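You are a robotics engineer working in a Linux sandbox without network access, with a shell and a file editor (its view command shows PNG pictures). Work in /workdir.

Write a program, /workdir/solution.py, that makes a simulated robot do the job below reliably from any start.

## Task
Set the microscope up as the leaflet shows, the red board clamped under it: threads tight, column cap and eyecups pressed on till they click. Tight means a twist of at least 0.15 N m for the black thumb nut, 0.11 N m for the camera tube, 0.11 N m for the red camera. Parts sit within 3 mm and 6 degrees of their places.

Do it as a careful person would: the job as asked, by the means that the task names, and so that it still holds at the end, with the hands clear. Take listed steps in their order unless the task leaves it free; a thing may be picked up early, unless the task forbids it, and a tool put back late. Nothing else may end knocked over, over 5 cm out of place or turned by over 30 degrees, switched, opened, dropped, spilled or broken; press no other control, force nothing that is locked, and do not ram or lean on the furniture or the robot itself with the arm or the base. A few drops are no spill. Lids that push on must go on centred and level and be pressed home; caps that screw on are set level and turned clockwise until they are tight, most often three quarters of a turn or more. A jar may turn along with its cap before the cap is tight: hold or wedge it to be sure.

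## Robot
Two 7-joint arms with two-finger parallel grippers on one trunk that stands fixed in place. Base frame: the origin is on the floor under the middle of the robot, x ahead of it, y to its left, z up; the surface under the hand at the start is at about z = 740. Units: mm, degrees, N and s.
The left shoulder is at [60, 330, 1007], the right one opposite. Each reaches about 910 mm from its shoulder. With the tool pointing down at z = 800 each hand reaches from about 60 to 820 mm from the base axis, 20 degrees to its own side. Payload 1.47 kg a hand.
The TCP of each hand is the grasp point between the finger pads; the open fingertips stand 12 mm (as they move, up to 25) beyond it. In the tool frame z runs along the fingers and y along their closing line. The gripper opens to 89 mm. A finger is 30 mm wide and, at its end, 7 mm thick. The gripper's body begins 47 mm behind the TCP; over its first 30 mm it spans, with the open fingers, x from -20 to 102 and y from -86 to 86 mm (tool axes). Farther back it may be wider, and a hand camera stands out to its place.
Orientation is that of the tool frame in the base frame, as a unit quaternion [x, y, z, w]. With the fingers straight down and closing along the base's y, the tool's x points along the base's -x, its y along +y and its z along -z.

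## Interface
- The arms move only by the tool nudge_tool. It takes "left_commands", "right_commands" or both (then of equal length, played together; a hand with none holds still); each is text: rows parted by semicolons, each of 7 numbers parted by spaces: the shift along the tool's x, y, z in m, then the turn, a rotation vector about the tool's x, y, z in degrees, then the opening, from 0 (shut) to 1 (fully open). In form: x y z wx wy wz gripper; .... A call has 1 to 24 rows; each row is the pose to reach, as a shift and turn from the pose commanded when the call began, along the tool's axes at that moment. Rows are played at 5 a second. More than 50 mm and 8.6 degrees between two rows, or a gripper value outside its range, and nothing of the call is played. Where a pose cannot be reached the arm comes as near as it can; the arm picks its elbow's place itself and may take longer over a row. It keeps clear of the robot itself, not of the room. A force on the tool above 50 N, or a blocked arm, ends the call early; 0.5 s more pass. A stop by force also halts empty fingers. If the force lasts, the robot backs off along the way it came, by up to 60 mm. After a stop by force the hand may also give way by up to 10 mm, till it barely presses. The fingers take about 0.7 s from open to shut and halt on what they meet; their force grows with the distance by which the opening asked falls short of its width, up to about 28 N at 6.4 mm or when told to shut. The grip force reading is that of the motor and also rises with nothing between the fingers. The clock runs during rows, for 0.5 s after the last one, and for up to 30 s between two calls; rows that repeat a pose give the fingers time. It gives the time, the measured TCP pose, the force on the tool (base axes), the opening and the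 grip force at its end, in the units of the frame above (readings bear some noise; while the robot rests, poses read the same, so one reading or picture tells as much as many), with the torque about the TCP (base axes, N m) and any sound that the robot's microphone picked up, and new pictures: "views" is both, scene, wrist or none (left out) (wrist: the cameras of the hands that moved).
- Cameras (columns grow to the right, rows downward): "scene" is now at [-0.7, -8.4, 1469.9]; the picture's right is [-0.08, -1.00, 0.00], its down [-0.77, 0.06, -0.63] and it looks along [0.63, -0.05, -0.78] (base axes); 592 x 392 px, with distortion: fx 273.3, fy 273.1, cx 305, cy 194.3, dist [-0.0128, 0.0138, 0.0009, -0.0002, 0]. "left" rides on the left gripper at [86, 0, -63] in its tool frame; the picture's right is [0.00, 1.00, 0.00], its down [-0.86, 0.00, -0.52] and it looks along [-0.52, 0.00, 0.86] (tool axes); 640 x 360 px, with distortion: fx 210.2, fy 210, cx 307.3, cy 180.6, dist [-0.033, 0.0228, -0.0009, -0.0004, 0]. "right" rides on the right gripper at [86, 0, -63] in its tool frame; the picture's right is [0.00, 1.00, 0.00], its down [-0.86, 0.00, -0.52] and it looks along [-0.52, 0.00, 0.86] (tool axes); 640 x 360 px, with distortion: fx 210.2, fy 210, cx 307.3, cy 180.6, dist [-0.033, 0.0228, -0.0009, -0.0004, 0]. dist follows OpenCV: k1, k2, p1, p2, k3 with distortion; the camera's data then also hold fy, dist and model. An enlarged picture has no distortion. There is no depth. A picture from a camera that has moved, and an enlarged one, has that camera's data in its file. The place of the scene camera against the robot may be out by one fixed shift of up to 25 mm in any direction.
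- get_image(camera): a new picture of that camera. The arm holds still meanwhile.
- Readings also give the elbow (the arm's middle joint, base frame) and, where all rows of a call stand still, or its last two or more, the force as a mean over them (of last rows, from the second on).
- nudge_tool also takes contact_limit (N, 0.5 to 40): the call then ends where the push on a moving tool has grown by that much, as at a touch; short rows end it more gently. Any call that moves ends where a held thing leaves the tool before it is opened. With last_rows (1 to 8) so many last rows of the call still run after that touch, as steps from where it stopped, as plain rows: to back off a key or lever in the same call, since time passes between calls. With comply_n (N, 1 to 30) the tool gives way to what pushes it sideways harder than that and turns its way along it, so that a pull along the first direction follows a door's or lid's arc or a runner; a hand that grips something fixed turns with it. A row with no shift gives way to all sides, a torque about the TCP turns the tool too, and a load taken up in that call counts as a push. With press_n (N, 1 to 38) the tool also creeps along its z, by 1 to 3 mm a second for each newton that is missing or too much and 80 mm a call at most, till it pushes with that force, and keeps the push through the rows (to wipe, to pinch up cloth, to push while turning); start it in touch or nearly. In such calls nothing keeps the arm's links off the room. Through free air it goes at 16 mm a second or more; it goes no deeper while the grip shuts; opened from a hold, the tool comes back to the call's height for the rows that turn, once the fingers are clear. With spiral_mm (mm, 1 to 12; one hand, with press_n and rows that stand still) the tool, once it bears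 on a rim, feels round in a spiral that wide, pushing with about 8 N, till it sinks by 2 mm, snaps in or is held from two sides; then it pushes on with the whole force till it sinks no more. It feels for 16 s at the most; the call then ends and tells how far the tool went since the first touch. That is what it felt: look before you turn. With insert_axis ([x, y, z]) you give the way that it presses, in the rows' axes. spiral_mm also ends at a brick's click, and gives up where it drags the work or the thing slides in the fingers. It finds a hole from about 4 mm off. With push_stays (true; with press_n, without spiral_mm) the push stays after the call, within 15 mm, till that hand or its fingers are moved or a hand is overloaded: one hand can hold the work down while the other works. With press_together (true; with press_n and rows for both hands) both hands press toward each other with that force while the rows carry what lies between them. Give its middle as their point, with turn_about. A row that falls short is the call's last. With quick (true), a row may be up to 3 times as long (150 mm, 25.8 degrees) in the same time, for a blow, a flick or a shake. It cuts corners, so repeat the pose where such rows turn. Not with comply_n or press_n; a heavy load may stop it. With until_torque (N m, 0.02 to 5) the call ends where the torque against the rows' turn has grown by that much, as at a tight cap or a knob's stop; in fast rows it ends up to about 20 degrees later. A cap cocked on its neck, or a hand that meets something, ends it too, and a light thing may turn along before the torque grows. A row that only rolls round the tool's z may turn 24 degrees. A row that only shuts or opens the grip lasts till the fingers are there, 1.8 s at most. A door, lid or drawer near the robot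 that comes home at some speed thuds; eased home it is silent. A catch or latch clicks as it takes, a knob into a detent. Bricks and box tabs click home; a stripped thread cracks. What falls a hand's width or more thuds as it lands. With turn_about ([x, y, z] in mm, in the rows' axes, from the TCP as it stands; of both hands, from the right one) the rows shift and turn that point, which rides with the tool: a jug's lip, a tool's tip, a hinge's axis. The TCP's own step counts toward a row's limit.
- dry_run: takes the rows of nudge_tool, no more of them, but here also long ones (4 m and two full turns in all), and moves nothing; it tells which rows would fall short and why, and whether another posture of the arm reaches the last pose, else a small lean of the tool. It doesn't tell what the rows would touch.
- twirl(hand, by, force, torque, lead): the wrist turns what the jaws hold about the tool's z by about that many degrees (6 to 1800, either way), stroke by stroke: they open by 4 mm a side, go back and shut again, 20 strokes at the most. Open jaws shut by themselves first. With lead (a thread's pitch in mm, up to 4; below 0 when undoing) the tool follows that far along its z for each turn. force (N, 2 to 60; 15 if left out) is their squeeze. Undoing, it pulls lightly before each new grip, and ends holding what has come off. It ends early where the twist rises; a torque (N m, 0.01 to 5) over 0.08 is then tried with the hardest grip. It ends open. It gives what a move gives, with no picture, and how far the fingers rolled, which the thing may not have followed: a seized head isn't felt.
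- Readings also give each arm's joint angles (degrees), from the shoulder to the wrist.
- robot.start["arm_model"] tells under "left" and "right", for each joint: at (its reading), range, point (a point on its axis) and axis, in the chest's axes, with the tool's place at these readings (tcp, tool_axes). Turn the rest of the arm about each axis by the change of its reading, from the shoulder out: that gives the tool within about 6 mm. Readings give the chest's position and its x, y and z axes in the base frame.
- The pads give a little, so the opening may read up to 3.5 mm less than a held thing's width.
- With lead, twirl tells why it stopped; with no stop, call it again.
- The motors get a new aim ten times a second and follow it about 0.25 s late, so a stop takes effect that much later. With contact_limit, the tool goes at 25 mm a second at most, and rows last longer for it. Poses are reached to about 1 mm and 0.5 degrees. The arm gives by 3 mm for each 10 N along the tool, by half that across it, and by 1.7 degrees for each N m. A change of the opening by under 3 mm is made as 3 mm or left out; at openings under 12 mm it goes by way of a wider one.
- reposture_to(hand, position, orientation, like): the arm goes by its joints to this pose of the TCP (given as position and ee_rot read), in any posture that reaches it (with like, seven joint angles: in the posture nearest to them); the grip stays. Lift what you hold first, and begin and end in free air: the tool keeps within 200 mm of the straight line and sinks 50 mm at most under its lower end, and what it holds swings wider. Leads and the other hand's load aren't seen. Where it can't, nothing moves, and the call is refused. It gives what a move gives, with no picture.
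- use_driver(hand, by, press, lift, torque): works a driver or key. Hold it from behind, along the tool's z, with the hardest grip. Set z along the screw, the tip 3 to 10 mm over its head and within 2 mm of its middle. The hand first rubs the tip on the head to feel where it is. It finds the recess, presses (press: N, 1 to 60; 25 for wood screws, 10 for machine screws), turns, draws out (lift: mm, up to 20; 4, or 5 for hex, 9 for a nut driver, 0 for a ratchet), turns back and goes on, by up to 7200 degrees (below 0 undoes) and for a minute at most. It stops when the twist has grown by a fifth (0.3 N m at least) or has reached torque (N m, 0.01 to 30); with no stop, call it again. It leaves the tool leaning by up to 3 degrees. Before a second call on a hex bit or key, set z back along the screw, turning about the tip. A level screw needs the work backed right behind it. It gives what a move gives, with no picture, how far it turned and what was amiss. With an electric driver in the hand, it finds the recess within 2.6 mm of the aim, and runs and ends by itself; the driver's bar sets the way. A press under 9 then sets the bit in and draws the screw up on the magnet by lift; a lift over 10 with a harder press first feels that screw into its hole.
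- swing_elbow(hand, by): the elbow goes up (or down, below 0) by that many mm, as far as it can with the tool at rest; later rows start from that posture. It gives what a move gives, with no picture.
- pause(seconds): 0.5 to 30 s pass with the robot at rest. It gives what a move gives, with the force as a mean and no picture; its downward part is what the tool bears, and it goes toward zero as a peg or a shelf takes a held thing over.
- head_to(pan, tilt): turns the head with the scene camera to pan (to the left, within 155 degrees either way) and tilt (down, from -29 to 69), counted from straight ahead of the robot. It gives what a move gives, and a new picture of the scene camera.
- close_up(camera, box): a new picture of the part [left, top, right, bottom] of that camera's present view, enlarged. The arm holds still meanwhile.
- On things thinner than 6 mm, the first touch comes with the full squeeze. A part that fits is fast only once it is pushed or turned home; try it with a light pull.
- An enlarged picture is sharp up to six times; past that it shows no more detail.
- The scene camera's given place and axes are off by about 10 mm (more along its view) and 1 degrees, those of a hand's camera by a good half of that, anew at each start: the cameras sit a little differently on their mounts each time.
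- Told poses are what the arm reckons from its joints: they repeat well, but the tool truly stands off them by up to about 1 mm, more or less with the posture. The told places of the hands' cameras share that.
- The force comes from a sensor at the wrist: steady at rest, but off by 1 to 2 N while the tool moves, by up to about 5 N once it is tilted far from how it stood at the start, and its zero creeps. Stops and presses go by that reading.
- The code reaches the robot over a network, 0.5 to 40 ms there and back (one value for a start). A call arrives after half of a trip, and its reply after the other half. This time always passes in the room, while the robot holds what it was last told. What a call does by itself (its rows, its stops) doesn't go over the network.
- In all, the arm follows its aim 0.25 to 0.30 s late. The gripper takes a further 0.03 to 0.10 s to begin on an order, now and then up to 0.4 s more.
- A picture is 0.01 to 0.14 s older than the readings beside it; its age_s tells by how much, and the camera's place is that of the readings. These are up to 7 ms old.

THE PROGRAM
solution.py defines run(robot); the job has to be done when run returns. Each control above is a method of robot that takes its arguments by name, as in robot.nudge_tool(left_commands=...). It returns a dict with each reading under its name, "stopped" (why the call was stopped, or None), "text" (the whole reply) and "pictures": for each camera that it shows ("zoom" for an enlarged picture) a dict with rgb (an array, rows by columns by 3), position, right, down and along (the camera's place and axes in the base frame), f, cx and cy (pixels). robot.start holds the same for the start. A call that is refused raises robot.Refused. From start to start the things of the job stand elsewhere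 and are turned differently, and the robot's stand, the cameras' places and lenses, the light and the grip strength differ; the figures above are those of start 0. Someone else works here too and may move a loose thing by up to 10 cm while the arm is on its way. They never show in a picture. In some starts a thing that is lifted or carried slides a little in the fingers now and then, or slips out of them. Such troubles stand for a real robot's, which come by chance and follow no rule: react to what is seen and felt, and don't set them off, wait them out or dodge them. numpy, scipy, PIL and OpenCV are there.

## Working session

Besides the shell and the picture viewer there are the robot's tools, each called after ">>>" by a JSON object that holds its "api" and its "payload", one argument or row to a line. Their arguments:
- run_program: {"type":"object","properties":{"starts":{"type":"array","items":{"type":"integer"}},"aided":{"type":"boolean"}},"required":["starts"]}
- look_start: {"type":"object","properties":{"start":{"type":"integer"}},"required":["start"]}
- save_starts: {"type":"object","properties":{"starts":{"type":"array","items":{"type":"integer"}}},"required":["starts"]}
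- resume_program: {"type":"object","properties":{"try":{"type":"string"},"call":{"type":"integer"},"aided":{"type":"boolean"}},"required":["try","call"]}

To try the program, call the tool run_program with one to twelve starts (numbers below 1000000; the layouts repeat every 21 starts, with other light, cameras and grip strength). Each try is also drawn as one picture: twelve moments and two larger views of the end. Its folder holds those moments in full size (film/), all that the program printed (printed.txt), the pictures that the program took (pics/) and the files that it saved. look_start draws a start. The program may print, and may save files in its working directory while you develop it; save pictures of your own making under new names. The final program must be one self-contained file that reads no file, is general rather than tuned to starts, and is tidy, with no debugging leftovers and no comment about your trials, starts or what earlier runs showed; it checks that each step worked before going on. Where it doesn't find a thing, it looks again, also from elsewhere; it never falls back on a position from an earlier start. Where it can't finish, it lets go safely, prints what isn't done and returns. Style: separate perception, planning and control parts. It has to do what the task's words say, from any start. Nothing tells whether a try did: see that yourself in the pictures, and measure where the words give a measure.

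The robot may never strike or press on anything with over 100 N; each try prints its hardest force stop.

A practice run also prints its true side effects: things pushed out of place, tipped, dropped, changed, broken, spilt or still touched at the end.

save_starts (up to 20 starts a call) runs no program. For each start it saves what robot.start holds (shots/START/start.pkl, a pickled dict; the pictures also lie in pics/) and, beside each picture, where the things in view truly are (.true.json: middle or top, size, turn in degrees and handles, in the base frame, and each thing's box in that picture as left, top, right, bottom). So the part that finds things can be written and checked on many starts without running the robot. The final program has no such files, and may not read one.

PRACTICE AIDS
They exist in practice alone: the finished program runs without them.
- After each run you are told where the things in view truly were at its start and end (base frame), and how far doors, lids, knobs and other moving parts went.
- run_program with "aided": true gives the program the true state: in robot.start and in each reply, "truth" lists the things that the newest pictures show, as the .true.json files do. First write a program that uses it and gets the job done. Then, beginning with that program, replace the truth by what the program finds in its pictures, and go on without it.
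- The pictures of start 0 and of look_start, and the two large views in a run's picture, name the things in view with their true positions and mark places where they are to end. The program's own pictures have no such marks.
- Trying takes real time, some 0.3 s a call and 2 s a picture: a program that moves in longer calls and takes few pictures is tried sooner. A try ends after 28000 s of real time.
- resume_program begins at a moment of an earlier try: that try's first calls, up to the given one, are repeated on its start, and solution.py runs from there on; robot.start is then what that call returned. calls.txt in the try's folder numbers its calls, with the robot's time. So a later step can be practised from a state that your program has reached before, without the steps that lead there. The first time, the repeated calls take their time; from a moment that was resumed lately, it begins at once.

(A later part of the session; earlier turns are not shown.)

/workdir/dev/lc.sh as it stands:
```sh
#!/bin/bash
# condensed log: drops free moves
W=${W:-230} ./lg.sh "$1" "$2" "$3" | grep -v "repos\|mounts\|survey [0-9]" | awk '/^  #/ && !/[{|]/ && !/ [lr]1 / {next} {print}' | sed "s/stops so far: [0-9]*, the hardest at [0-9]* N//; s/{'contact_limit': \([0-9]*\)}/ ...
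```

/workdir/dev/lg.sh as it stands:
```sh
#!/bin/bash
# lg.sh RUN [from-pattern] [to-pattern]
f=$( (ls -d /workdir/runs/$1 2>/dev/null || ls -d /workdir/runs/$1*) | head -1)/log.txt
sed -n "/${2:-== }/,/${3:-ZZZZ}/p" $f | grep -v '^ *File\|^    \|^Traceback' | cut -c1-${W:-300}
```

```bash
cd /workdir/src; cat 50_plan.py | tail -n +441
```

```text
@dataclass(eq=False)
class Station:
    """A place of a thing: its like frames, its way out, and how far and how wide open the empty hand comes.

    Let go there, the thing comes to rest by the fall. A seat has its step, and a crowd of bodies that have yet to be
    set up before its turn comes.
    """
    frames: list
    way_out: np.ndarray
    standoff: float = 140.0
    gaps: tuple = (7.0, 3.5)
    cost: float = 0.0
    fall: np.ndarray = field(default_factory=pose)
    step: Step = None
    crowd: tuple = ()

    @property
    def stroke(self):
        return STROKE if self.step and self.step.twist else 0

    def sweeps(self, frames, tools, count):
        """The tool's frames along the empty hand's way, and along the way that it goes with the thing."""
        shares = np.linspace(0, 1, count) ** 2
        strokes = [frames @ turn(Z, -self.stroke * share) @ inverse(frames) @ tools
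                   for share in np.linspace(1, 0, count, endpoint=False) if self.stroke]
        return (np.array([tools @ shift(z=-self.standoff * share) for share in shares] + strokes),
                np.array([pose(self.way_out * share) @ tools for share in shares[::max(1, count // 6)]]
                         + [pose(self.way_out) @ tools]))


@dataclass(eq=False)
class Visit:
    """A hand's call at a station."""
    station: Station
    frame: np.ndarray
    tool: np.ndarray
    opening: float

    @property
    def rest(self):
        return self.station.fall @ self.frame

    @property
    def hover(self):
        return self.tool @ shift(z=-self.station.standoff)

    @property
    def lifted(self):
        return moved(self.tool, self.station.way_out)


@dataclass
class Leg:
    thing: Thing
    limb: Limb
    grasp: Grasp
    pick: Visit
    put: Visit

    @property
    def lean(self):
        return max(angle_between(visit.tool[:3, 2], -Z) for visit in (self.pick, self.put))

    @property
    def in_place(self):
        """Whether the thing is on its thread already, and so is only turned on."""
        return self.pick.station.step is not None


def lying_station(thing):
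    return Station([thing.frame @ spin for spin in thing.kind.turns], 40 * Z)


def seat_station(step, seat, crowd):
    spins = Kind('thread', None, Kind.ROUND).turns if step.twist else KINDS[step.kind].turns
    return Station([seat @ shift(z=step.drop) @ spin for spin in spins], seat[:3, 2] * (step.guided + 25),
                   standoff=60, gaps=(3.5,), fall=shift(z=-step.drop), step=step, crowd=crowd)


def spare_attitudes(thing):
    """Rows of how the thing may be set down, how it then rests, and a cost for the risk that it doesn't.

    Besides upright, what has fallen over may go as it lies, or halfway up; if it is squat, also on an edge.
    """
    def nearest(rest):
        return rest[:3, :3] @ max(kind.alike(thing.frame[2, :3]), key=lambda up: up @ rest[2, :3])

    def on_edge(rest, angle):
        tipped = turn(unit(np.cross(nearest(rest), Z)), angle) @ rest
        return moved(tipped, (4.5 - carry(tipped, kind.shape.hull)[:, 2].min()) * Z)

    kind, tilt = thing.kind, angle_between(thing.frame[:3, 2], Z)
    upright, *others = kind.rests
    if tilt < 60:
        return [(upright, upright, 0)]
    lying, *others = sorted(others, key=lambda rest: -nearest(rest)[2])
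    halfway = sorted(others, key=lambda rest: -min(nearest(rest)[2], rest[2, 2]))[:2]
    halfway = [rest for rest in halfway if rest[2, 2] > lying[2, 2]]
    attitudes = [(rest, rest, 0) for rest in (upright, lying, *halfway)]
    if kind.shape.bounds[1][2] < 17:
        attitudes[2:] = [(on_edge(rest, angle), rest, angle / 3) for rest in halfway for angle in (3, 15)]
        attitudes += [(on_edge(upright, 35), upright, 1)] if tilt < 120 else []
    return attitudes


def spare_stations(thing, bodies, outline):
    """Free places on the table at which the thing can be put down to be taken anew."""
    kind, stations = thing.kind, []
    spots = np.array([shift(x, y, TABLE) for x, y in product(range(440, 761, 25), range(-500, 501, 25))])
    for attitude, rest, risk in spare_attitudes(thing):
        upright = attitude[2, 2] > 0.99
        for yaw in range(0, 360 // kind.symmetry if abs(attitude[2, 2]) > 0.99 else 360, 30):
            places = spots @ turn(Z, yaw)
            balls = spread_balls(places @ rest, shape_balls(kind.shape, pose())[::3])
            room = np.minimum(clearance(balls, bodies, 70), inside(outline, balls).min(axis=1) + 5)
            worth = 3 * excess(-room, -70, -14) + np.abs(spots[:, 1, 3]) / 600 + np.abs(spots[:, 0, 3] - 500) / 400
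            for _ in range(8 if upright else 3):
                best = worth.argmin()
                if np.isfinite(worth[best]):
                    frame = places[best] @ attitude
                    stations.append(replace(lying_station(Thing(kind, frame)), fall=places[best] @ rest @ inverse(frame),
                                            cost=2.5 + worth[best] / 2 + risk))
                worth[np.linalg.norm((spots - spots[best])[:, :3, 3], axis=1) < 110] = np.inf
    return stations


@lru_cache(maxsize=None)
def suits(kind, grasp, opening):
    """Whether the open hand gets to the grasp, and shuts, without meeting the thing elsewhere."""
    way = np.array([grasp.tool @ shift(z=-back) for back in range(0, 61, 6)])
    thing = [Body(kind.shape, pose())]
    return (clearance(spread_balls(way, hand_balls(opening)), thing, 5).min() > 2
            and clearance(spread_balls(way[:1], hand_balls(grasp.width)), thing, 5).min() > -1.2)


class RouteSearch:
    """Finds the legs by which the hands bring a thing from the first station to the second, by way of others."""

    def __init__(self, thing, stations, holds, bodies):
        self.thing, self.kind, self.stations, self.holds, self.bodies = thing, thing.kind, stations, holds, bodies
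        self.tools, self.fits = np.array([grasp.tool for _, grasp in holds]), {}
        self.hopes, self.visits = [self.screen(station) for station in stations], {}
        self.costs = np.array([hopes.min(axis=1) for hopes in self.hopes])

    def fitting(self, station):
        """The holds, and the numbers of the station's frames, with which the hand is over the table and clear of it."""
        uppers = np.array(station.frames)[:, 2]
        key = (uppers.round(3) + 0.0).tobytes(), bool(station.step)
        if key not in self.fits:
            rows = uppers @ self.tools
            clear = (rows[..., 2] < -0.3) & np.array([[grasp.firm or not station.step] for _, grasp in self.holds])
            for index in np.flatnonzero(clear.any(axis=1)):
                balls = outer_balls(self.holds[index][1].width)
                heights = rows[index, :, :3] @ balls[:, :3].T + rows[index, :, 3:] - balls[:, 3]
                clear[index] &= heights.min(axis=1) > TABLE + 1.2
            self.fits[key] = np.nonzero(clear)
        return self.fits[key]

    def screen(self, station):
        """The hopeful cost of each hold at each of the station's frames, by reach and by height over the table."""
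        hopes = np.full((len(self.holds), len(station.frames)), np.inf)
        holds, spins = self.fitting(station)
        for limb in {limb for limb, _ in self.holds}:
            own = np.array([self.holds[hold][0] is limb for hold in holds], bool)
            frames = np.array(station.frames)[spins[own]]
            ways = np.concatenate(station.sweeps(frames, frames @ self.tools[holds[own]], 2))
            costs = limb.strain(ways).max(axis=0) + np.where(np.ptp(limb.roll(ways)[1], axis=0) > 180, np.inf, 0)
            hopes[holds[own], spins[own]] = costs + [self.holds[hold][1].cost / 2 + station.cost + 0.01 for hold in holds[own]]
        return hopes

    def visit(self, station, limb, grasp, frame):
        """The visit with the opening that suits best, and what its closeness to other things costs."""
        tool = frame @ grasp.tool
        empty, laden = station.sweeps(frame, tool, 13)
        best, bodies = (np.inf, None), [*self.bodies, *station.crowd]
        for rank, slack in enumerate(station.gaps):
            span = 2 * np.linalg.norm(self.kind.shape.hull[:, :2], axis=1).max() if station.stroke else grasp.width
            opening = round(min(span + 2 * slack, WIDEST), 1)
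            least = np.inf if suits(self.kind, grasp, opening) else 0
            for frames, width in ((laden[:1], grasp.width), (empty, opening), (laden, grasp.width)):
                if least > 0.7:
                    balls = limb.balls(frames, hand_balls(width))
                    least = min(least, clearance(balls, bodies, 12).min(), 12 * (headroom(balls).min() > 1))
            cost = rank + 4 * excess(-least, -12, -0.7) ** 2
            if cost < best[0]:
                best = (cost, Visit(station, frame, tool, opening))
            if cost < 1:
                break
        return best

    def confirm(self, place, hold):
        """Replaces the hopeful cost of a hold at a station by the true one; gives the visit if that is no worse."""
        station, hopes, hope = self.stations[place], self.hopes[place][hold], self.costs[place, hold]
        while np.isfinite(hopes.min()) and (place, hold, hopes.argmin()) not in self.visits:
            spin = hopes.argmin()
            cost, self.visits[place, hold, spin] = self.visit(station, *self.holds[hold], station.frames[spin])
            hopes[spin] += cost
        self.costs[place, hold] = hopes.min()
        return self.visits.get((place, hold, hopes.argmin())) if hopes.min() <= hope < np.inf else None

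    def cheapest(self, fewest):
        """The cost of the route that seems cheapest, and its legs as rows of place, hold and next place."""
        best, routes, found = np.r_[0, np.full(len(self.stations) - 1, np.inf)], [[]] * len(self.stations), (np.inf, [])
        for count in range(1, 5):
            places = np.flatnonzero(best < found[0])
            if not len(places):
                break
            offers = best[places, None] + self.costs[places]
            arrivals = offers.min(axis=0) + self.costs
            holds, best = arrivals.argmin(axis=1), arrivals.min(axis=1)
            origins = places[offers[:, holds].argmin(axis=0)]
            routes = [routes[origin] + [(origin, hold, end)] for end, (origin, hold) in enumerate(zip(origins, holds))]
            if count >= fewest and best[1] < found[0]:
                found = (best[1], routes[1])
            best[:2] = np.inf
        return found

    def shun(self, place, limb, tool):
        """Makes those of an arm's holds dearer that bring its tool to the station much as in this frame."""
        rows = [row for row, hold in enumerate(self.holds) if hold[0] is limb]
        for spin, frame in enumerate(self.stations[place].frames):
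            self.hopes[place][rows, spin] += 3 * resemble(self.tools[rows], inverse(frame) @ tool)
        self.costs[place] = self.hopes[place].min(axis=1)

    def route(self, fewest, passable):
        """The cost and the first leg of the cheapest route whose legs are all passable."""
        verdicts = {}
        while list(verdicts.values()).count(False) < 25 and (found := self.cheapest(fewest))[1]:
            cost, links = found
            calls = sorted((place, hold) for origin, hold, end in links for place in (origin, end))
            if not all(self.confirm(place, hold) for place, hold in calls):
                continue
            legs = [Leg(self.thing, *self.holds[hold], self.confirm(origin, hold), self.confirm(end, hold))
                    for origin, hold, end in links]
            for leg, (origin, hold, end) in sorted(zip(legs, links), key=lambda item: -item[0].lean):
                if (leg.pick, leg.put) not in verdicts:
                    verdicts[leg.pick, leg.put] = passable(leg)
                if not verdicts[leg.pick, leg.put]:
                    self.hopes[origin][hold] = np.inf
                    self.shun(origin, leg.limb, leg.pick.tool)
                    self.shun(end, leg.limb, leg.put.tool)
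                    break
            else:
                return cost, legs[0]
        return np.inf, None


# =====================================================================================
# Planning: what to do next
# =====================================================================================

SURVEY_LANES = {'left': (510, 300, 90), 'right': (-560, -340, -120)}
SURVEY_PATTERNS = ((0, 0, 0), (-40, 70, -22), (30, -40, 14))


class Planner:
    EASY = 10

    def __init__(self, limbs, scene):
        self.limbs, self.scene = limbs, scene

    def dare(self):
        for limb in self.limbs:
            limb.margin = limb.NARROW_MARGIN

    def start_afresh(self):
        for limb in self.limbs:
            limb.shunned, limb.margin = [], limb.WIDE_MARGIN

    def survey_frames(self, limb, pattern):
        """The tool's frames for pictures of its half of the table, moved outward where the microscope stands."""
        ahead, aside, yaw = SURVEY_PATTERNS[pattern % len(SURVEY_PATTERNS)] * np.array([1, limb.side, limb.side])
        lanes = SURVEY_LANES[limb.name]
        for x, y, pitch in [(516, y, 0) for y in lanes] + [(685, y, 11) for y in lanes[::-1]]:
            attitude = turn(Z, yaw) @ turn(Y, -pitch) @ DOWN
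            frames = np.array([shift(x + ahead, y + aside + limb.side * out, 1050) @ attitude
                               for out in (*range(0, 201, 25), -50, -100)])
            room = clearance(limb.balls(frames, hand_balls(WIDEST, 12)), self.scene.things, 40)
            yield from frames[np.isfinite(limb.strain(frames)) & (room > 30)][:1]

    def open_steps(self):
        return [step for step in STEPS if step.name not in self.scene.placed]

    def things_for(self, step):
        """The things that may serve for a step, the one on its own side first."""
        things = self.scene.loose(KINDS[step.kind])
        return sorted(things, key=lambda thing: thing.centre[1], reverse=not step.name.startswith('right'))

    def goal_of(self, step):
        seats, crowd = {name: thing.frame for name, thing in self.scene.placed.items()}, []
        for earlier in self.open_steps():
            seats[earlier.name] = seats[earlier.parent] @ earlier.seat
            if earlier is step:
                return seat_station(step, seats[step.name], tuple(crowd))
            crowd.append(Body(KINDS[earlier.kind].shape, seats[earlier.name]))

    def is_guided(self, thing, step, threaded=False):
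        """Whether the thing stands on the guide, or on the thread, of a step that is due."""
        if step is not self.open_steps()[0] or threaded and not step.twist:
            return False
        off = inverse(self.scene.placed[step.parent].frame @ step.seat) @ thing.frame
        return np.hypot(*off[:2, 3]) < 4 and -6 < off[2, 3] < step.guided and angle_between(off[:3, 2], Z) < 10

    def passable(self, leg, bodies):
        """Whether there are ways to the thing, on with it and home again, and whether the arm copes with them."""
        limb, pick, put, shape = leg.limb, leg.pick, leg.put, leg.thing.shape
        laden = np.vstack([hand_balls(leg.grasp.width, 12), shape_balls(shape, inverse(leg.grasp.tool))])
        stroke = put.frame @ turn(Z, -put.station.stroke) @ leg.grasp.tool
        parts = ((limb.home, pick.hover, hand_balls(WIDEST, 12), [Body(shape, pick.frame)], [pick.tool]),
                 (pick.lifted, put.lifted, laden, [], [put.tool, stroke, put.tool]),
                 (put.hover, limb.home, hand_balls(put.opening, 12), [Body(shape, put.frame)], []))
        states = []
        for start, end, balls, more, then in parts:
            way = find_way(limb, start, end, balls, [*bodies, *more], balls is laden)
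            if way is None:
                return False
            states += [*way, *map(limb.state, then)]
        return limb.copes(limb.along(states, 40, 7), bodies)

    def route(self, thing, stations, bodies, fewest=1):
        """The cost and the first leg of the best route of a thing from where it lies to the first station."""
        source, goal = lying_station(thing), stations[0]
        if self.is_guided(thing, goal.step, True):
            source = replace(goal, frames=[level_with(frame, thing.frame) for frame in goal.frames], standoff=100)
            stations = [source]
        elif np.linalg.norm(thing.frame[:3, 3] - goal.frames[0][:3, 3]) < 15:
            source = replace(source, way_out=goal.way_out, standoff=100)
        holds = [(limb, grasp) for limb in self.limbs for grasp in grasps_of(thing.kind)]
        return RouteSearch(thing, [source, *stations], holds, bodies).route(fewest, lambda leg: self.passable(leg, bodies))

    def first_leg(self, thing, step, bodies):
        """How to move the thing next: to its seat or, if that is hard or not yet due, to a better place."""
        goal, due = self.goal_of(step), step is self.open_steps()[0]
        routes = [self.route(thing, [goal], bodies) if due else (np.inf, None)]
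        if routes[0][0] > self.EASY:
            spares = spare_stations(thing, [*self.scene.things, *goal.crowd], self.scene.outline)
            routes.append(self.route(thing, [goal, *(replace(spare, crowd=goal.crowd) for spare in spares)], bodies, 2))
        return min(routes, key=lambda route: route[0])[1]

    def next_leg(self, step):
        """The next leg toward a step: of a thing of its kind or, where that is hemmed in, of a neighbour."""
        things = self.things_for(step)
        for thing in things:
            if leg := self.first_leg(thing, step, self.scene.others(thing)):
                return leg
        for thing in things:
            later = [(other, later) for later in self.open_steps()[1:] for other in self.things_for(later)[:1]]
            for other, its_step in sorted(later, key=lambda item: item[0].distance([thing.centre])[0])[:3]:
                if self.first_leg(thing, step, self.scene.others(thing, other)):
                    return self.first_leg(other, its_step, self.scene.others(other))

    def is_urgent(self, step):
        """Whether the thing for a later step should be moved now, as the microscope will be in the way by then."""
        steps, goal = self.open_steps(), self.goal_of(step)
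        gone = [thing for earlier in steps[:steps.index(step)] for thing in self.things_for(earlier)[:1]]
        for thing in self.things_for(step)[:1]:
            bodies = self.scene.others(thing, *gone)
            cost = self.route(thing, [goal], [*bodies, *goal.crowd])[0]
            return cost > self.EASY and (np.isinf(cost) or cost > self.route(thing, [goal], bodies)[0] + 1)
        return False

    def early_leg(self, step):
        for thing in self.things_for(step)[:1]:
            return self.first_leg(thing, step, self.scene.others(thing))

    def viewpoint(self, thing, limbs, shunned=None):
        """An arm, and a free frame of its tool from which the thing is in open view, and not as from the shunned eye."""
        frames = np.array([pose(thing.centre) @ turn(Z, yaw) @ turn(Y, 180 - lean) @ shift(z=-thing.shape.radius - 85)
                           for yaw in range(0, 360, 20) for lean in range(-30, 61, 15)])
        eyes, others, offers = (frames @ HAND_CAMERA)[:, :3, 3], self.scene.others(thing), []
        points = carry(thing.frame, probe_of(thing.shape, 50).points[:3].T)
        for limb in limbs:
            room = clearance(limb.balls(frames, hand_balls(WIDEST, 12)), self.scene.things, 30)
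            costs = limb.strain(frames) + 2 * excess(-room, -30, -10)
            if shunned is not None:
                costs += 6 * unit(eyes - thing.centre) @ unit(shunned - thing.centre)
            for index in np.argsort(costs)[:min(12, np.isfinite(costs).sum())]:
                hidden = np.any([other.hides(points, eyes[index]) for other in others], axis=0).mean()
                offers.append((costs[index] + 8 * hidden, limb, frames[index]))
        for _, limb, frame in sorted(offers, key=lambda offer: offer[0]):
            way = find_way(limb, limb.home, frame, hand_balls(WIDEST, 12), self.scene.things)
            if way and limb.copes(limb.along(way, 40, 7), self.scene.things):
                return limb, frame
        return None, None

    def rechecked(self, leg, visit):
        """The visit anew for the leg's grasp and the visit's frame, if it is still in reach and free."""
        station = replace(visit.station, frames=[visit.frame])
        search = RouteSearch(leg.thing, [station], [(leg.limb, leg.grasp)], self.scene.others(leg.thing))
        return search.confirm(0, 0) or search.confirm(0, 0)

    def pressing_frame(self, limb, thing, opening, near):
        """The tool's frame that sets the lowest edges of its fingertips on the middle of the thing's top."""
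        top = thing.frame @ shift(z=thing.shape.hull[:, 2].max() + 3.9)
        poses = list(product(range(0, 360, 15), range(-40, 41, 10)))
        frames = np.array([top @ turn(Z, spin) @ turn(Y, 180 + lean) @ shift(12 * np.sign(lean), 0, 3.9 - fingertip(opening))
                           for spin, lean in poses])
        ways = np.array([pose(thing.frame[:3, 2] * height) @ frames for height in (-4, 12, 30)])
        costs = limb.strain(ways).max(axis=0) + np.abs(poses)[:, 1] / 8 + np.abs(limb.roll(frames)[1] - limb.roll(near)[1]) / 200
        for way in ways:
            room = clearance(limb.balls(way, hand_balls(opening)), self.scene.others(thing), 12)
            costs += 2 * excess(-room, -12, -0.7) ** 2
        return frames[costs.argmin()] if np.isfinite(costs.min()) else None
```

```bash
cd /workdir/dev; W=200 ./lc.sh 032_start69 "== right nut" | tail -n +119; grep -n "nut" ../runs/032_start69/log.txt | head -20 | cut -c1-220
```

```text
 refit nut True (524.8 -467.3 752.5) tilt 0.0 d (-1.3 0.5 -0.0) a0.0 q(0.69 0.48 0.53 0.32 0.68) s222
 refit nut True (524.7 -467.4 752.5) tilt 0.0 d (-0.1 -0.1 0.0) a0.0 q(0.71 0.72) s223
  #495 t1314 r1 p(524.2 -467.4 810.9) F(0.8 0.6 0.0) T(-0.05 0.12 0.01) w38.0 g0  
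  #496 t1318 r12 p(525.0 -467.1 776.3) F(1.1 0.1 0.0) T(0.03 0.16 0.00) w38.0 g0 c6 
  #497 t1319 r1 p(525.1 -467.1 776.4) F(1.0 0.5 -0.1) T(-0.02 0.14 0.01) w23.8 g28  
  #498 t1320 r8 p(524.6 -467.2 806.3) F(1.0 0.4 -0.3) T(-0.02 0.14 0.00) w0.0 g23 c18 row7 the held thing left the tool; the commanded pose is now the
 !! TROUBLE it slipped out of the fingers
  #499 t1321 r1 p(524.6 -467.2 806.3) F(1.2 0.2 -0.4) T(0.00 0.17 0.00) w9.9 g0  
  #500 t1324 r5 p(523.9 -467.4 856.0) F(0.8 0.6 -0.1) T(-0.05 0.13 0.01) w9.9 g0 c15 
21: survey 279s True 24 leaflet(925 -284 870) t0; tray(497 -339 750) t0; rest(645 349 748) t0; nest(545 186 750) t0; board(527 -242 755) t0; nut(468 -149 747) t0; sleeve(705 123 795) t0; nut(526 -468 747) t0; zoom(459 64
131:== left nut  call 118  real 527s
132: plan 3.3s nut right w24 g0/0.3 (467,-148,740 l0 r233 o38)>(601,4,784 l0 r106 o31)
134: refit nut True (467.3 -147.3 746.5) tilt 0.0 d (-0.4 1.4 0.0) a0.0 q(0.74 0.56 0.53 0.39 0.72) shot 50
136: refit nut True (466.7 -148.2 746.5) tilt 0.0 d (-0.6 -0.8 -0.0) a0.0 q(0.55 0.70) shot 51
155:== right nut  call 232  real 792s
156: plan 4.4s nut None
157: plan 4.3s nut None
158: plan 4.3s nut None
159: plan 4.7s nut None
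162: refit nut True (523.4 -464.3 746.5) tilt 0.0 d (-2.8 3.8 0.0) a0.0 q(0.62 0.34 0.44 0.25 0.52) shot 56
166: plan 4.3s nut None
167: plan 4.2s nut None
168: plan 4.3s nut None
169: plan 4.2s nut None
170: plan 4.4s nut None
171: plan 4.6s nut None
172: plan 4.3s nut None
173: plan 4.2s nut None
196: survey 7s False 24 leaflet(925 -284 870) t0; tray(497 -339 750) t0; rest(645 349 748) t0; nest(545 186 750) t0; sleeve(705 123 795) t0; zoom(459 64 794) t0; camera(777 -541 762) t0; eyepiece(438 312 764) t0; lamp(80
```

```bash
cd /workdir/src; cat 40_search.py
```

```text
# =====================================================================================
# Perception: finding things by their paints
# =====================================================================================

# For each paint: its ranges of brightness, blueness and redness, measured from the table's colour.
PAINTS = {
    'table': ((-0.60, 0.60), (-0.10, 0.08), (-0.15, 0.15)),
    'dark': ((-9.00, -0.58), (-0.15, 0.60), (-0.25, 0.30)),
    'gloss': ((-9.00, -0.33), (0.20, 0.50), (-0.25, 0.30)),
    'pale': ((-0.65, 2.00), (0.06, 0.28), (-0.15, 0.20)),
    'metal': ((-0.80, 2.00), (-0.10, 0.40), (-0.15, 0.20)),
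    'mirror': ((-0.80, 2.00), (-0.10, 0.40), (-0.15, 0.20)),
    'grey': ((-0.70, 0.30), (0.25, 0.45), (-0.10, 0.20)),
    'glass': ((-0.90, 0.30), (0.36, 0.90), (-0.10, 0.25)),
    'red': ((-1.60, 0.40), (-1.50, 0.10), (0.35, 9.00)),
    'blue': ((-1.60, 0.50), (0.70, 9.00), (-0.50, 0.50)),
    'print': ((-9.00, 1.00), (0.07, 0.30), (-0.15, 0.20))}
PAINT_BLUR = (0.2, 0.06, 0.1)


def tones(rgb, table_colour):
    red, green, blue = np.moveaxis(np.log(rgb / table_colour + 0.05), -1, 0)
    brightness = (red + green + blue) / 3
    return np.array([brightness, blue - red - 0.1 * brightness.clip(min=-0.3), red + blue - 2 * green], np.float32)


def table_colour_of(views):
    """The commonest colour of the table's level in the middle of the robot's reach."""
    grid = np.array(list(product(range(430, 830, 10), range(-500, 500, 10), [TABLE])))
    colours = []
    for view in views:
        pixels = view.project(grid)
        columns, rows = pixels[view.holds(pixels)].astype(int).T
        colours.append(cv2.blur(view.rgb, (5, 5))[rows, columns])
    colours = np.vstack(colours).astype(float)
    warmth = np.log((colours[:, 0] + 5) / (colours[:, 2] + 5))
    bright = colours.mean(axis=1) > 0.75 * np.percentile(colours.mean(axis=1), 60)
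    near = np.abs(warmth - np.percentile(warmth[bright], 75)) < 0.06
    return np.median(colours[bright & near], axis=0)


class Evidence:
    """How well each paint fits each pixel of a view, and how well what has been found explains it."""

    SHRINK = 2

    def __init__(self, view, outline=None):
        self.view = view
        small = cv2.resize(view.rgb, tuple(view.size // self.SHRINK), interpolation=cv2.INTER_AREA)
        self.tones = tones(cv2.GaussianBlur(small.astype(np.float32), (0, 0), 0.5), view.camera.table_colour)
        self.tones[0] -= self.usual(0, self.match('table'), 40)
        self.fits = np.array([self.match(paint) for paint in PAINTS])
        self.explained, self.tray = np.maximum(self.backdrop('table'), 0.3), self.backdrop('grey')
        self.fit('metal')[:] *= 0.85 - 0.3 * self.explained
        self.fit('mirror')[:] *= 0.85
        self.fit('dark')[:] = np.maximum(self.fit('dark'), 0.9 * self.fit('gloss'))
        self.depth = np.full(self.explained.shape, np.inf, np.float32)
        self.depth[[0, -1]] = self.depth[:, [0, -1]] = 0
        if outline is not None:
            self.explained[~self.patch(outline)] = 1.0
        for body in view.cover:
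            self.explain(body)

    def match(self, paint):
        return np.prod([np.clip(np.minimum(tone - low, high - tone) / blur + 0.5, 0, 1)
                        for tone, (low, high), blur in zip(self.tones, PAINTS[paint], PAINT_BLUR)], axis=0)

    def usual(self, index, weight, reach):
        """The weighted mean of one tone round each pixel."""
        def smooth(image):
            return cv2.blur(cv2.blur(image, (reach, reach)), (reach, reach))
        mean = np.sum(weight * self.tones[index]) / (weight.sum() + 100)
        return (smooth(weight * self.tones[index]) + 0.02 * mean) / (smooth(weight) + 0.02)

    def backdrop(self, paint):
        """How much each pixel looks like the even surface of this paint round it, or like a shadow on it."""
        brighter, bluer = (self.tones[index] - self.usual(index, self.fit(paint), 30) for index in (0, 1))
        misfit = (brighter / np.where(brighter > 0, 0.25, 0.4)) ** 2 + (bluer / 0.08) ** 2
        return np.exp(-misfit ** 2) * self.fit(paint)

    def fit(self, paint):
        return self.fits[list(PAINTS).index(paint)]

    def patch(self, points):
        """The pixels inside the convex hull of the points."""
        mask = np.zeros(self.explained.shape, np.uint8)
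        pixels = (self.view.project(points) + 0.5) / self.SHRINK - 0.5
        hull = cv2.convexHull(np.round(pixels.clip(-2e4, 2e4) * 4).astype(np.int32))
        return cv2.fillConvexPoly(mask, hull, 1, shift=2) > 0

    def explain(self, body):
        """Enters a body that has been found, so that nothing else is seen in it or behind it."""
        for solid in body.shape.solids:
            corners = carry(body.frame, solid.corners())
            depths = carry(inverse(self.view.frame), corners)[:, 2]
            if depths.max() < 10:
                continue
            inside = self.patch(corners)
            around = cv2.dilate(inside.astype(np.uint8), np.ones((5, 5), np.uint8)) > 0
            fit = {'print': 1.0 - 0.4 * self.fit('dark'), 'grey': self.tray}.get(solid.paint, self.fit(solid.paint))
            self.explained[around] = np.maximum(self.explained, fit)[around]
            if not solid.bore or solid.high - solid.low > 2 * solid.bore:
                self.depth[inside] = np.minimum(self.depth[inside], depths.max())

    def gains(self, probe, frames):
        """Area (mm2) by which the probe at each frame explains more of the view, and its area in view."""
        gain, area = np.zeros((2, len(frames)))
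        view, (height, width) = self.view, self.explained.shape
        into = inverse(view.frame)
        centres = frames[:, :3, :3] @ probe.centre + frames[:, :3, 3]
        depths = carry(into, centres)[:, 2]
        border = -0.7 * probe.radius * view.focal / np.maximum(depths, 1)[:, None]
        shown = np.flatnonzero(view.holds(view.project(centres), border) & (depths > 20))
        lens = np.array([[view.focal, 0, view.middle[0] + 0.5], [0, view.focal, view.middle[1] + 0.5], [0, 0, 1]])
        lens[:2] /= self.SHRINK
        for chunk in np.array_split(shown, len(shown) * len(probe.paints) // 100000 + 1):
            column, row, depth = ((lens @ into[:3] @ frames[chunk]).astype(np.float32) @ probe.points).swapaxes(0, 1)
            depth = np.maximum(depth, 1)
            pixel = ((row / depth).clip(0, height - 1).astype(np.int32) * width
                     + (column / depth).clip(0, width - 1).astype(np.int32))
            sight = np.einsum('nij,ni->nj', frames[chunk, :3, :3], view.eye - centres[chunk])
            weight, front = probe.weights[(sight @ Probe.SIGHTS.T).argmax(axis=1)], self.depth.take(pixel)
            better = self.fits.take(pixel + probe.paints * (height * width)) - self.explained.take(pixel)
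            gain[chunk] = np.sum(weight * better * (depth < front), axis=1)
            area[chunk] = np.sum(weight * (front > 0), axis=1)
        return gain, area


class Probe:
    """A sample of a shape's surface, with the area that each point shows toward each side."""

    SIGHTS = unit([(np.cos(2.4 * k) * np.sqrt(1 - z * z), np.sin(2.4 * k) * np.sqrt(1 - z * z), z)
                   for k, z in enumerate(np.linspace(-0.99, 0.99, 120))])

    def __init__(self, shape, count, only=None):
        points, normals, paints = shape.skin
        names, totals = np.unique(paints[paints == only] if only else paints, return_counts=True)
        quotas = np.minimum(np.ceil(count * np.sqrt(totals) / np.sqrt(totals).sum()), totals).astype(int)
        chosen = np.concatenate([self.spread(np.flatnonzero(paints == name), points + 3 * normals, quota)
                                 for name, quota in zip(names, quotas)])
        points, normals = points[chosen], normals[chosen]
        areas = np.repeat(totals / quotas, quotas) * shape.spacing ** 2
        facing = (self.SIGHTS @ normals.T).clip(min=0)
        for sight, row in zip(self.SIGHTS, facing):
            row[row > 0] *= ~shape.hides((points + 0.5 * normals)[row > 0], shape.centre + 1e4 * sight)
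        self.weights = (facing * areas).astype(np.float32)
        self.points = np.c_[points, np.ones(len(points))].T.astype(np.float32)
        self.paints = np.array([list(PAINTS).index(paint) for paint in paints[chosen]], np.int32)
        self.centre, self.radius = shape.centre, shape.radius

    @staticmethod
    def spread(indices, points, count):
        """Some of the indices whose points lie far apart."""
        chosen, distance = [], np.full(len(indices), np.inf)
        for _ in range(count):
            chosen.append(indices[distance.argmax()])
            distance = np.minimum(distance, np.linalg.norm(points[indices] - points[chosen[-1]], axis=1))
        return chosen

    def score(self, frames, evidence):
        """For each frame: the area newly explained in a typical view, and its share of the area shown."""
        gain, area = np.sum([item.gains(self, frames) for item in evidence], axis=0)
        whole = self.weights.sum(axis=1).mean()
        share = gain / (area + 0.7 * whole)
        return share * whole, share


probe_of = lru_cache(maxsize=None)(Probe)


def climb(shape, frame, evidence, spread, settle=None, axes=np.eye(3), points=400):
    """The frame, searched round the given one within the spread, at which the shape explains most pixels."""
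    probe, chance = probe_of(shape, points), np.random.default_rng(0)
    middle, scatter = np.zeros(6), np.diag(np.array(spread, float))
    evidence = [item for item in evidence if item.gains(probe, frame[None])[1][0] > 0]
    for _ in range(10):
        steps = chance.normal(size=(80, len(scatter))) @ scatter
        twists = middle + steps * (np.arange(80) > 0)[:, None]
        frames = np.tile(frame, (len(twists), 1, 1))
        frames[:, :3, :3] = Rotation.from_rotvec(twists[:, 3:] @ axes.T, degrees=True).as_matrix() @ frame[:3, :3]
        centres = carry(frame, shape.centre) + twists[:, :3] @ axes.T
        frames[:, :3, 3] = centres - frames[:, :3, :3] @ shape.centre
        if settle:
            lowest = (frames[:, 2, :3] @ shape.hull.T).min(axis=1) + frames[:, 2, 3]
            frames[:, 2, 3] += lowest.clip(*settle) - lowest
        pixels = np.zeros(len(frames))
        for item in evidence:
            pixels += item.gains(probe, frames)[0] / item.view.pixel_size(centres) ** 2
        best = np.argsort(-pixels)[:12]
        scatter = np.vstack([0.5 * np.linalg.qr(scatter, mode='r'), (twists[best] - middle) / 4])
        middle = twists[best[:6]].mean(axis=0)
    return frames[best[0]]


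def sweep(kind, rest, evidence, outline, others, count):
    """A few distinct places inside the outline at which a thing of this kind may lie in this attitude."""
    def scatter(yaws, spots):
        frames = np.array([turn(Z, yaw) @ rest for yaw in yaws]).repeat(len(spots), axis=0)
        frames[:, :3, 3] += np.tile(spots, (len(yaws), 1))
        return frames

    step = np.clip(kind.shape.radius / 7, 4, 14)
    low, high = outline.min(axis=0), outline.max(axis=0)
    spots = np.array(list(product(*(np.arange(low[k], high[k], step) for k in (0, 1)), np.add(TABLE, kind.perches))))
    spots = spots[inside(outline, spots) > 5]
    for other in others:
        spots[other.distance(spots * (1, 1, 0) + (TABLE + DECK - 3) * Z) < 0, 2] = TABLE + DECK + 3
        spots = spots[other.distance(spots + 12 * Z) > 0]
    span = 360 / kind.symmetry if abs(rest[2, 2]) > 0.99 else 360
    yaws = np.arange(0, span, 12 if span > 15 else 15) if kind.loose else np.arange(-30, 31, 6)
    rough = probe_of(kind.shape, 40).score(scatter(yaws[::5], spots), evidence)[0]
    rough = np.where(rough == 0, -np.inf, rough).reshape(-1, len(spots)).max(axis=0)
    frames = scatter(yaws, spots[np.argsort(-rough)[:250]])
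    scores = probe_of(kind.shape, 200).score(frames, evidence)[0]
    centres = frames[:, :3, :3] @ kind.shape.centre + frames[:, :3, 3]
    turns = np.array(kind.turns)[:, :3, :3]
    chosen = []
    while len(chosen) < count and scores.max() > -np.inf:
        best = scores.argmax()
        chosen.append(frames[best])
        alike = np.einsum('nij,kij->nk', frames[:, :3, :3], frames[best, :3, :3] @ turns).max(axis=1) > 2.4
        scores[alike & (np.linalg.norm(centres - centres[best], axis=1) < 5 * step)] = -np.inf
    return chosen


@dataclass
class Guess:
    thing: Thing
    gain: float = 0.0
    share: float = 0.0
    support: float = 0.0
    poise: float = 1.0

    LIKELY, FAIR, SURE, CLEAR = 0.2, 0.28, 0.38, 0.5

    def weigh(self, evidence):
        (self.gain,), (self.share,) = probe_of(self.thing.shape, 400).score(self.thing.frame[None], evidence)
        return self

    def prop(self, others):
        """Discounts a guess that is out of balance, the more if it has nothing to lean on."""
        points = carry(self.thing.frame, probe_of(self.thing.shape, 200).points[:3].T)
        near = [other for other in others if np.linalg.norm(other.centre - points[0]) < other.shape.radius + 150]
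        leans = any(other.distance(points).min() < 4 for other in near)
        self.poise = np.interp(self.thing.kind.unrest(self.thing.frame), (3, 8), (1, 0.9 if leans else 0.5))
        return self

    @property
    def odds(self):
        return self.poise * (1 - 0.2 * min(self.thing.kind.oddness(self.thing.frame) / 30, 1))

    @property
    def merit(self):
        return self.gain * max(self.support - 0.1, 0.01) * self.odds


def views_of(body, evidence, most=4):
    """The views that show the body largest and nearest to their middle."""
    def worth(view):
        off = np.abs(view.project(body.centre) / view.size - 0.5).max()
        return (1.2 - off) / view.pixel_size(body.centre)
    views = [item.view for item in evidence if item.gains(probe_of(body.shape, 50), body.frame[None])[1][0] > 0]
    return sorted(views, key=worth, reverse=True)[:most]


def heed_mark(thing, evidence):
    """Turns the thing into that of its guises whose mark is where the views show it."""
    if thing.kind.mark:
        frames = np.array([thing.frame @ turn(Z, angle) for angle in range(0, 360, 360 // thing.kind.guises)])
        shares = probe_of(thing.shape, 40, thing.kind.mark).score(frames, evidence)[1]
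        thing.frame = frames[shares.argmax() if shares.max() > shares[0] + 0.1 else 0]


def heed_hollow(thing, view, others):
    """Turns a lid over so that its plain top faces the view if that side is evenly lit, and else its hollow."""
    kind, facing = thing.kind, thing.frame[:3, 2] @ unit(view.eye - thing.centre)
    if not kind.lid or abs(facing) < 0.4:
        return
    top = thing.frame if facing > 0 else kind.reversed(thing.frame)
    grid = np.array(list(product(*[np.linspace(-kind.lid / 2, kind.lid / 2, 50)] * 2, [kind.shape.bounds[1][2]])))
    points = carry(top, grid)
    pixels = view.project(points)
    seen = view.holds(pixels) & ~np.any([other.hides(points, view.eye) for other in (*others, *view.cover)], axis=0)
    if seen.mean() > 0.7:
        grey = cv2.GaussianBlur(view.rgb.mean(axis=2), (0, 0), 0.3 / view.pixel_size(thing.centre))
        shades = np.log(grey[tuple(pixels[seen].astype(int).T[::-1])] + 3)
        uneven = shades - grid[seen] @ np.linalg.lstsq(grid[seen], shades, rcond=None)[0]
        thing.frame = kind.reversed(top) if np.ptp(np.percentile(uneven, (8, 92))) > 0.4 else top


def lookalikes(thing, eye):
    """Frames in which a small thing shows nearly the same outline: end for end, and mirrored in the line of sight."""
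    middle, axis, sight = pose(thing.shape.centre), thing.frame[:3, 2], unit(eye - thing.centre)
    mirrored = 2 * (axis @ sight) * sight - axis
    ways = (-axis, mirrored, -mirrored) if thing.shape.radius < 30 and not thing.kind.reversible else ()
    return [aligned(thing.frame @ middle, way) @ inverse(middle) for way in ways
            if thing.kind.symmetry == Kind.ROUND or way[2] > axis[2] - 0.5]


def variants(kind, frame, evidence, tipped):
    """Guesses near the frame that suit the paints: with its tilt, a little off it and, if asked, far off it."""
    if not kind.loose:
        level = TABLE + kind.shape.hull[:, 2].min()
        return [Guess(Thing(kind, climb(kind.shape, frame, evidence, (9, 9, 0, 0, 0, 4), (level, level))))]
    middle, lowest = pose(carry(frame, kind.shape.centre)), carry(frame, kind.shape.hull)[:, 2].min()
    starts = [(frame, 0), (frame, 14)]
    starts += [(middle @ turn(turn(Z, side)[:3, 0], 35) @ inverse(middle) @ frame, 10) for side in range(0, 360, 60) if tipped]
    return [Guess(Thing(kind, climb(kind.shape, start, evidence, (3, 3, 3, tilt, tilt, 7), (TABLE, max(TABLE + 15, lowest + 12)))))
            for start, tilt in starts]


def best_of(guesses, evidence, others):
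    """Fits the edges of each guess, and gives the one that suits the views best."""
    for guess in guesses:
        thing = guess.thing
        slack = (3, 3, 2, 4, 4, 8) if thing.kind.loose else (8, 8, 0.5, 0.1, 0.1, 4)
        sightings = [(thing, view) for view in views_of(thing, evidence)]
        guess.support = fit_edges(sightings, [FreeBody([thing], slack)], others, COARSE_TO_FINE[thing.kind.loose:])
        thing.frame = thing.kind.righted(thing.frame)
        guess.weigh(evidence).prop(others)
    return max(guesses, key=lambda guess: guess.merit)


def best_guess(kind, evidence, outline, others, thorough):
    """The place that suits a thing of this kind best, by its paints and then by its edges."""
    guesses = [Guess(Thing(kind, pose()))]
    for rest in kind.rests:
        usual = kind.oddness(rest) < 5
        if usual or thorough:
            frames = sweep(kind, rest, evidence, outline, others, (4, 10)[thorough] if usual else 1)
            for rank, frame in enumerate(frames):
                guesses += variants(kind, frame, evidence, thorough and usual and rank < 2)
    guesses.sort(key=lambda guess: -guess.weigh(evidence).gain * guess.odds)
    least = guesses[0].gain * (0 if thorough else 0.5)
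    return best_of([guess for guess in guesses[:30 if thorough else 6] if guess.gain >= least], evidence, others)


def find_things(kinds, evidence, outline, known=()):
    """Finds one thing for each of the kinds where it can, those that explain most first."""
    wanted, found, guesses, doubtful = list(kinds), [], {}, set()
    hopes = dict.fromkeys(wanted, np.inf)
    while wanted:
        kind = max(wanted, key=lambda kind: guesses[kind].merit if kind in guesses else 0.6 * hopes[kind])
        guess = guesses.pop(kind, None)
        if guess and guess.support < Guess.SURE and kind.loose and kind not in doubtful:
            doubtful.add(kind)
        elif guess:
            wanted.remove(kind)
            if guess.share > 0.02 and guess.support > Guess.LIKELY:
                found.append(guess)
                heed_mark(guess.thing, evidence)
                for item in evidence:
                    item.explain(guess.thing)
                guesses = {kind: other for kind, other in guesses.items()
                           if other.weigh(evidence).gain >= hopes[kind] - 0.25 * abs(hopes[kind])}
        else:
            others = [*known, *(item.thing for item in found)]
            guesses[kind] = best_guess(kind, evidence, outline, others, kind in doubtful)
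            hopes[kind] = guesses[kind].gain
    return found


def table_outline(evidence):
    """Points all round the part of the table that the views show."""
    xs, ys = np.arange(250, 1200, 5.0), np.arange(-1000, 1000, 5.0)
    grid = np.stack(np.broadcast_arrays(xs[:, None], ys, TABLE), axis=-1)
    seen = np.zeros(grid.shape[:2], np.uint8)
    for item in evidence:
        pixels = (item.view.project(grid) / item.SHRINK).astype(np.float32)
        seen |= cv2.remap(item.fit('table'), pixels, None, cv2.INTER_NEAREST) > 0.8
    seen = cv2.morphologyEx(seen, cv2.MORPH_OPEN, np.ones((5, 5), np.uint8))
    _, labels = cv2.connectedComponents(cv2.morphologyEx(seen, cv2.MORPH_CLOSE, np.ones((3, 3), np.uint8)))
    top = grid[labels == np.bincount(labels[seen > 0]).argmax()]
    return top[ConvexHull(top[:, :2]).vertices]


def calibrate_mount(views):
    """Sets the mount of the views so that the fingers appear where they are; gives the share of edges that agree."""
    mount, told, fingers = views[0].mount, views[0].told, views[0].cover[0]
    views = [view.uncovered() for view in views]
    shifts = np.array(list(product(np.arange(-13, 13.5), np.arange(-13, 13.5), np.arange(-20, 21, 1.5))), np.float32)
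    mount[:], contrast = pose(), np.zeros(len(shifts))
    for view in views:
        dark = cv2.GaussianBlur(Evidence(view).fit('dark'), (0, 0), 1.5)
        _, points, _, outward, _ = visible_edges(fingers, view)
        points, outward = carry(fingers.frame, points), outward @ fingers.frame[:3, :3].T
        free = ~fingers.hides(view.eye + 3 * (points + 0.6 * outward - view.eye), view.eye)
        for side in SIDES:
            local = carry(inverse(told), (points - 0.8 * side * outward)[free]).astype(np.float32) - shifts[:, None]
            pixels = (view.middle + view.focal * local[..., :2] / local[..., 2:]) / Evidence.SHRINK
            contrast += side * cv2.remap(dark, pixels.astype(np.float32), None, cv2.INTER_LINEAR,
                                         borderMode=cv2.BORDER_REPLICATE).sum(axis=1)
    tries = []
    for depth, first in product((0, -1.5, 1.5, -3, 3), (0, 1)):
        level = np.flatnonzero(shifts[:, 2] == np.clip(shifts[contrast.argmax(), 2] + depth, -20, 19))
        mount[:] = pose(shifts[level[contrast[level].argmax()]])
        stages = ((2.0, 0.8), (1.2, 0.4), (0.8, 0.2), (0.6, 0.1))[first:]
        tries.append((fit_edges([(fingers, view) for view in views], [FreeMount(mount)], (), stages), mount.copy()))
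    support, mount[:] = max(tries, key=lambda item: item[0])
    return support
```

```bash
cd /workdir/src; grep -n -A14 "TOPS\b" 20_parts.py | head -40; grep -n -B1 -A4 "'tray'\|'nest'\|'rest'" 20_parts.py | head -60; cd ../dev; cat ../runs/032_start71/printed.txt
```

```text
6:TOPS = TABLE + np.array([0, 6, 13, 20])
7-SIDES = (1, -1)
8-CORNERS = list(product(SIDES, SIDES))
9-
10-DECK, COLUMN_X, COLUMN_TOP, SOCKET_Y, STUD_Y = 20.0, 97.0, 216.0, 96.0, 44.0
11-PORT = shift(17.4, 0, 62)
12-MOUTHS = [shift(-46.7, 31 * side, 81.7) @ turn(Y, -30) for side in SIDES]
13-
14-BASE = Shape([
15-    block('pale', 190, 240, 3.5, DECK, x=35, corner=16),
16-    block('pale', 48, 48, DECK, 27, x=COLUMN_X),
17-    block('pale', 42, 42, 27, 30, x=COLUMN_X),
18-    block('metal', 26, 26, 30, COLUMN_TOP, x=COLUMN_X, fillet=1),
19-    *(solid for a, b in CORNERS for solid in (
20-        block('dark', 3, 16, DECK, 24.7, x=29 * a, y=56.5 * b),
185-    Kind('leaflet', LEAFLET, loose=False),
186:    Kind('tray', TRAY, loose=False),
187:    Kind('nest', NEST, loose=False),
188:    Kind('rest', REST, loose=False),
189-    Kind('holder', HOLDER, 2),
190-    Kind('board', BOARD, perches=(2, 13), mark='dark', guises=2),
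191-    Kind('clamp', CLAMP, 2, perches=(2, 13), reversible=True),
192-    Kind('nut', NUT, Kind.ROUND),
375 right nut: turned with 0.23 N m
422 left nut: turned with 0.24 N m
520 zoom: it slipped out of the fingers
672 left eyepiece: it is not where it was
723 right eyepiece: it is not found, or no hand can take it
751 right eyepiece: it is not found, or no hand can take it
781 right eyepiece: it is not found, or no hand can take it
809 right eyepiece: it is not found, or no hand can take it
837 right eyepiece: it is not found, or no hand can take it
867 right eyepiece: it is not found, or no hand can take it
895 right eyepiece: it is not found, or no hand can take it
923 right eyepiece: it is not found, or no hand can take it
923 Stopped: it is not found, or no hand can take it.
923 Not done: right eyepiece; left eyecup; right eyecup; tube; camera; left lamp; right lamp
923 calls 923 placed 12 real 2696s
```

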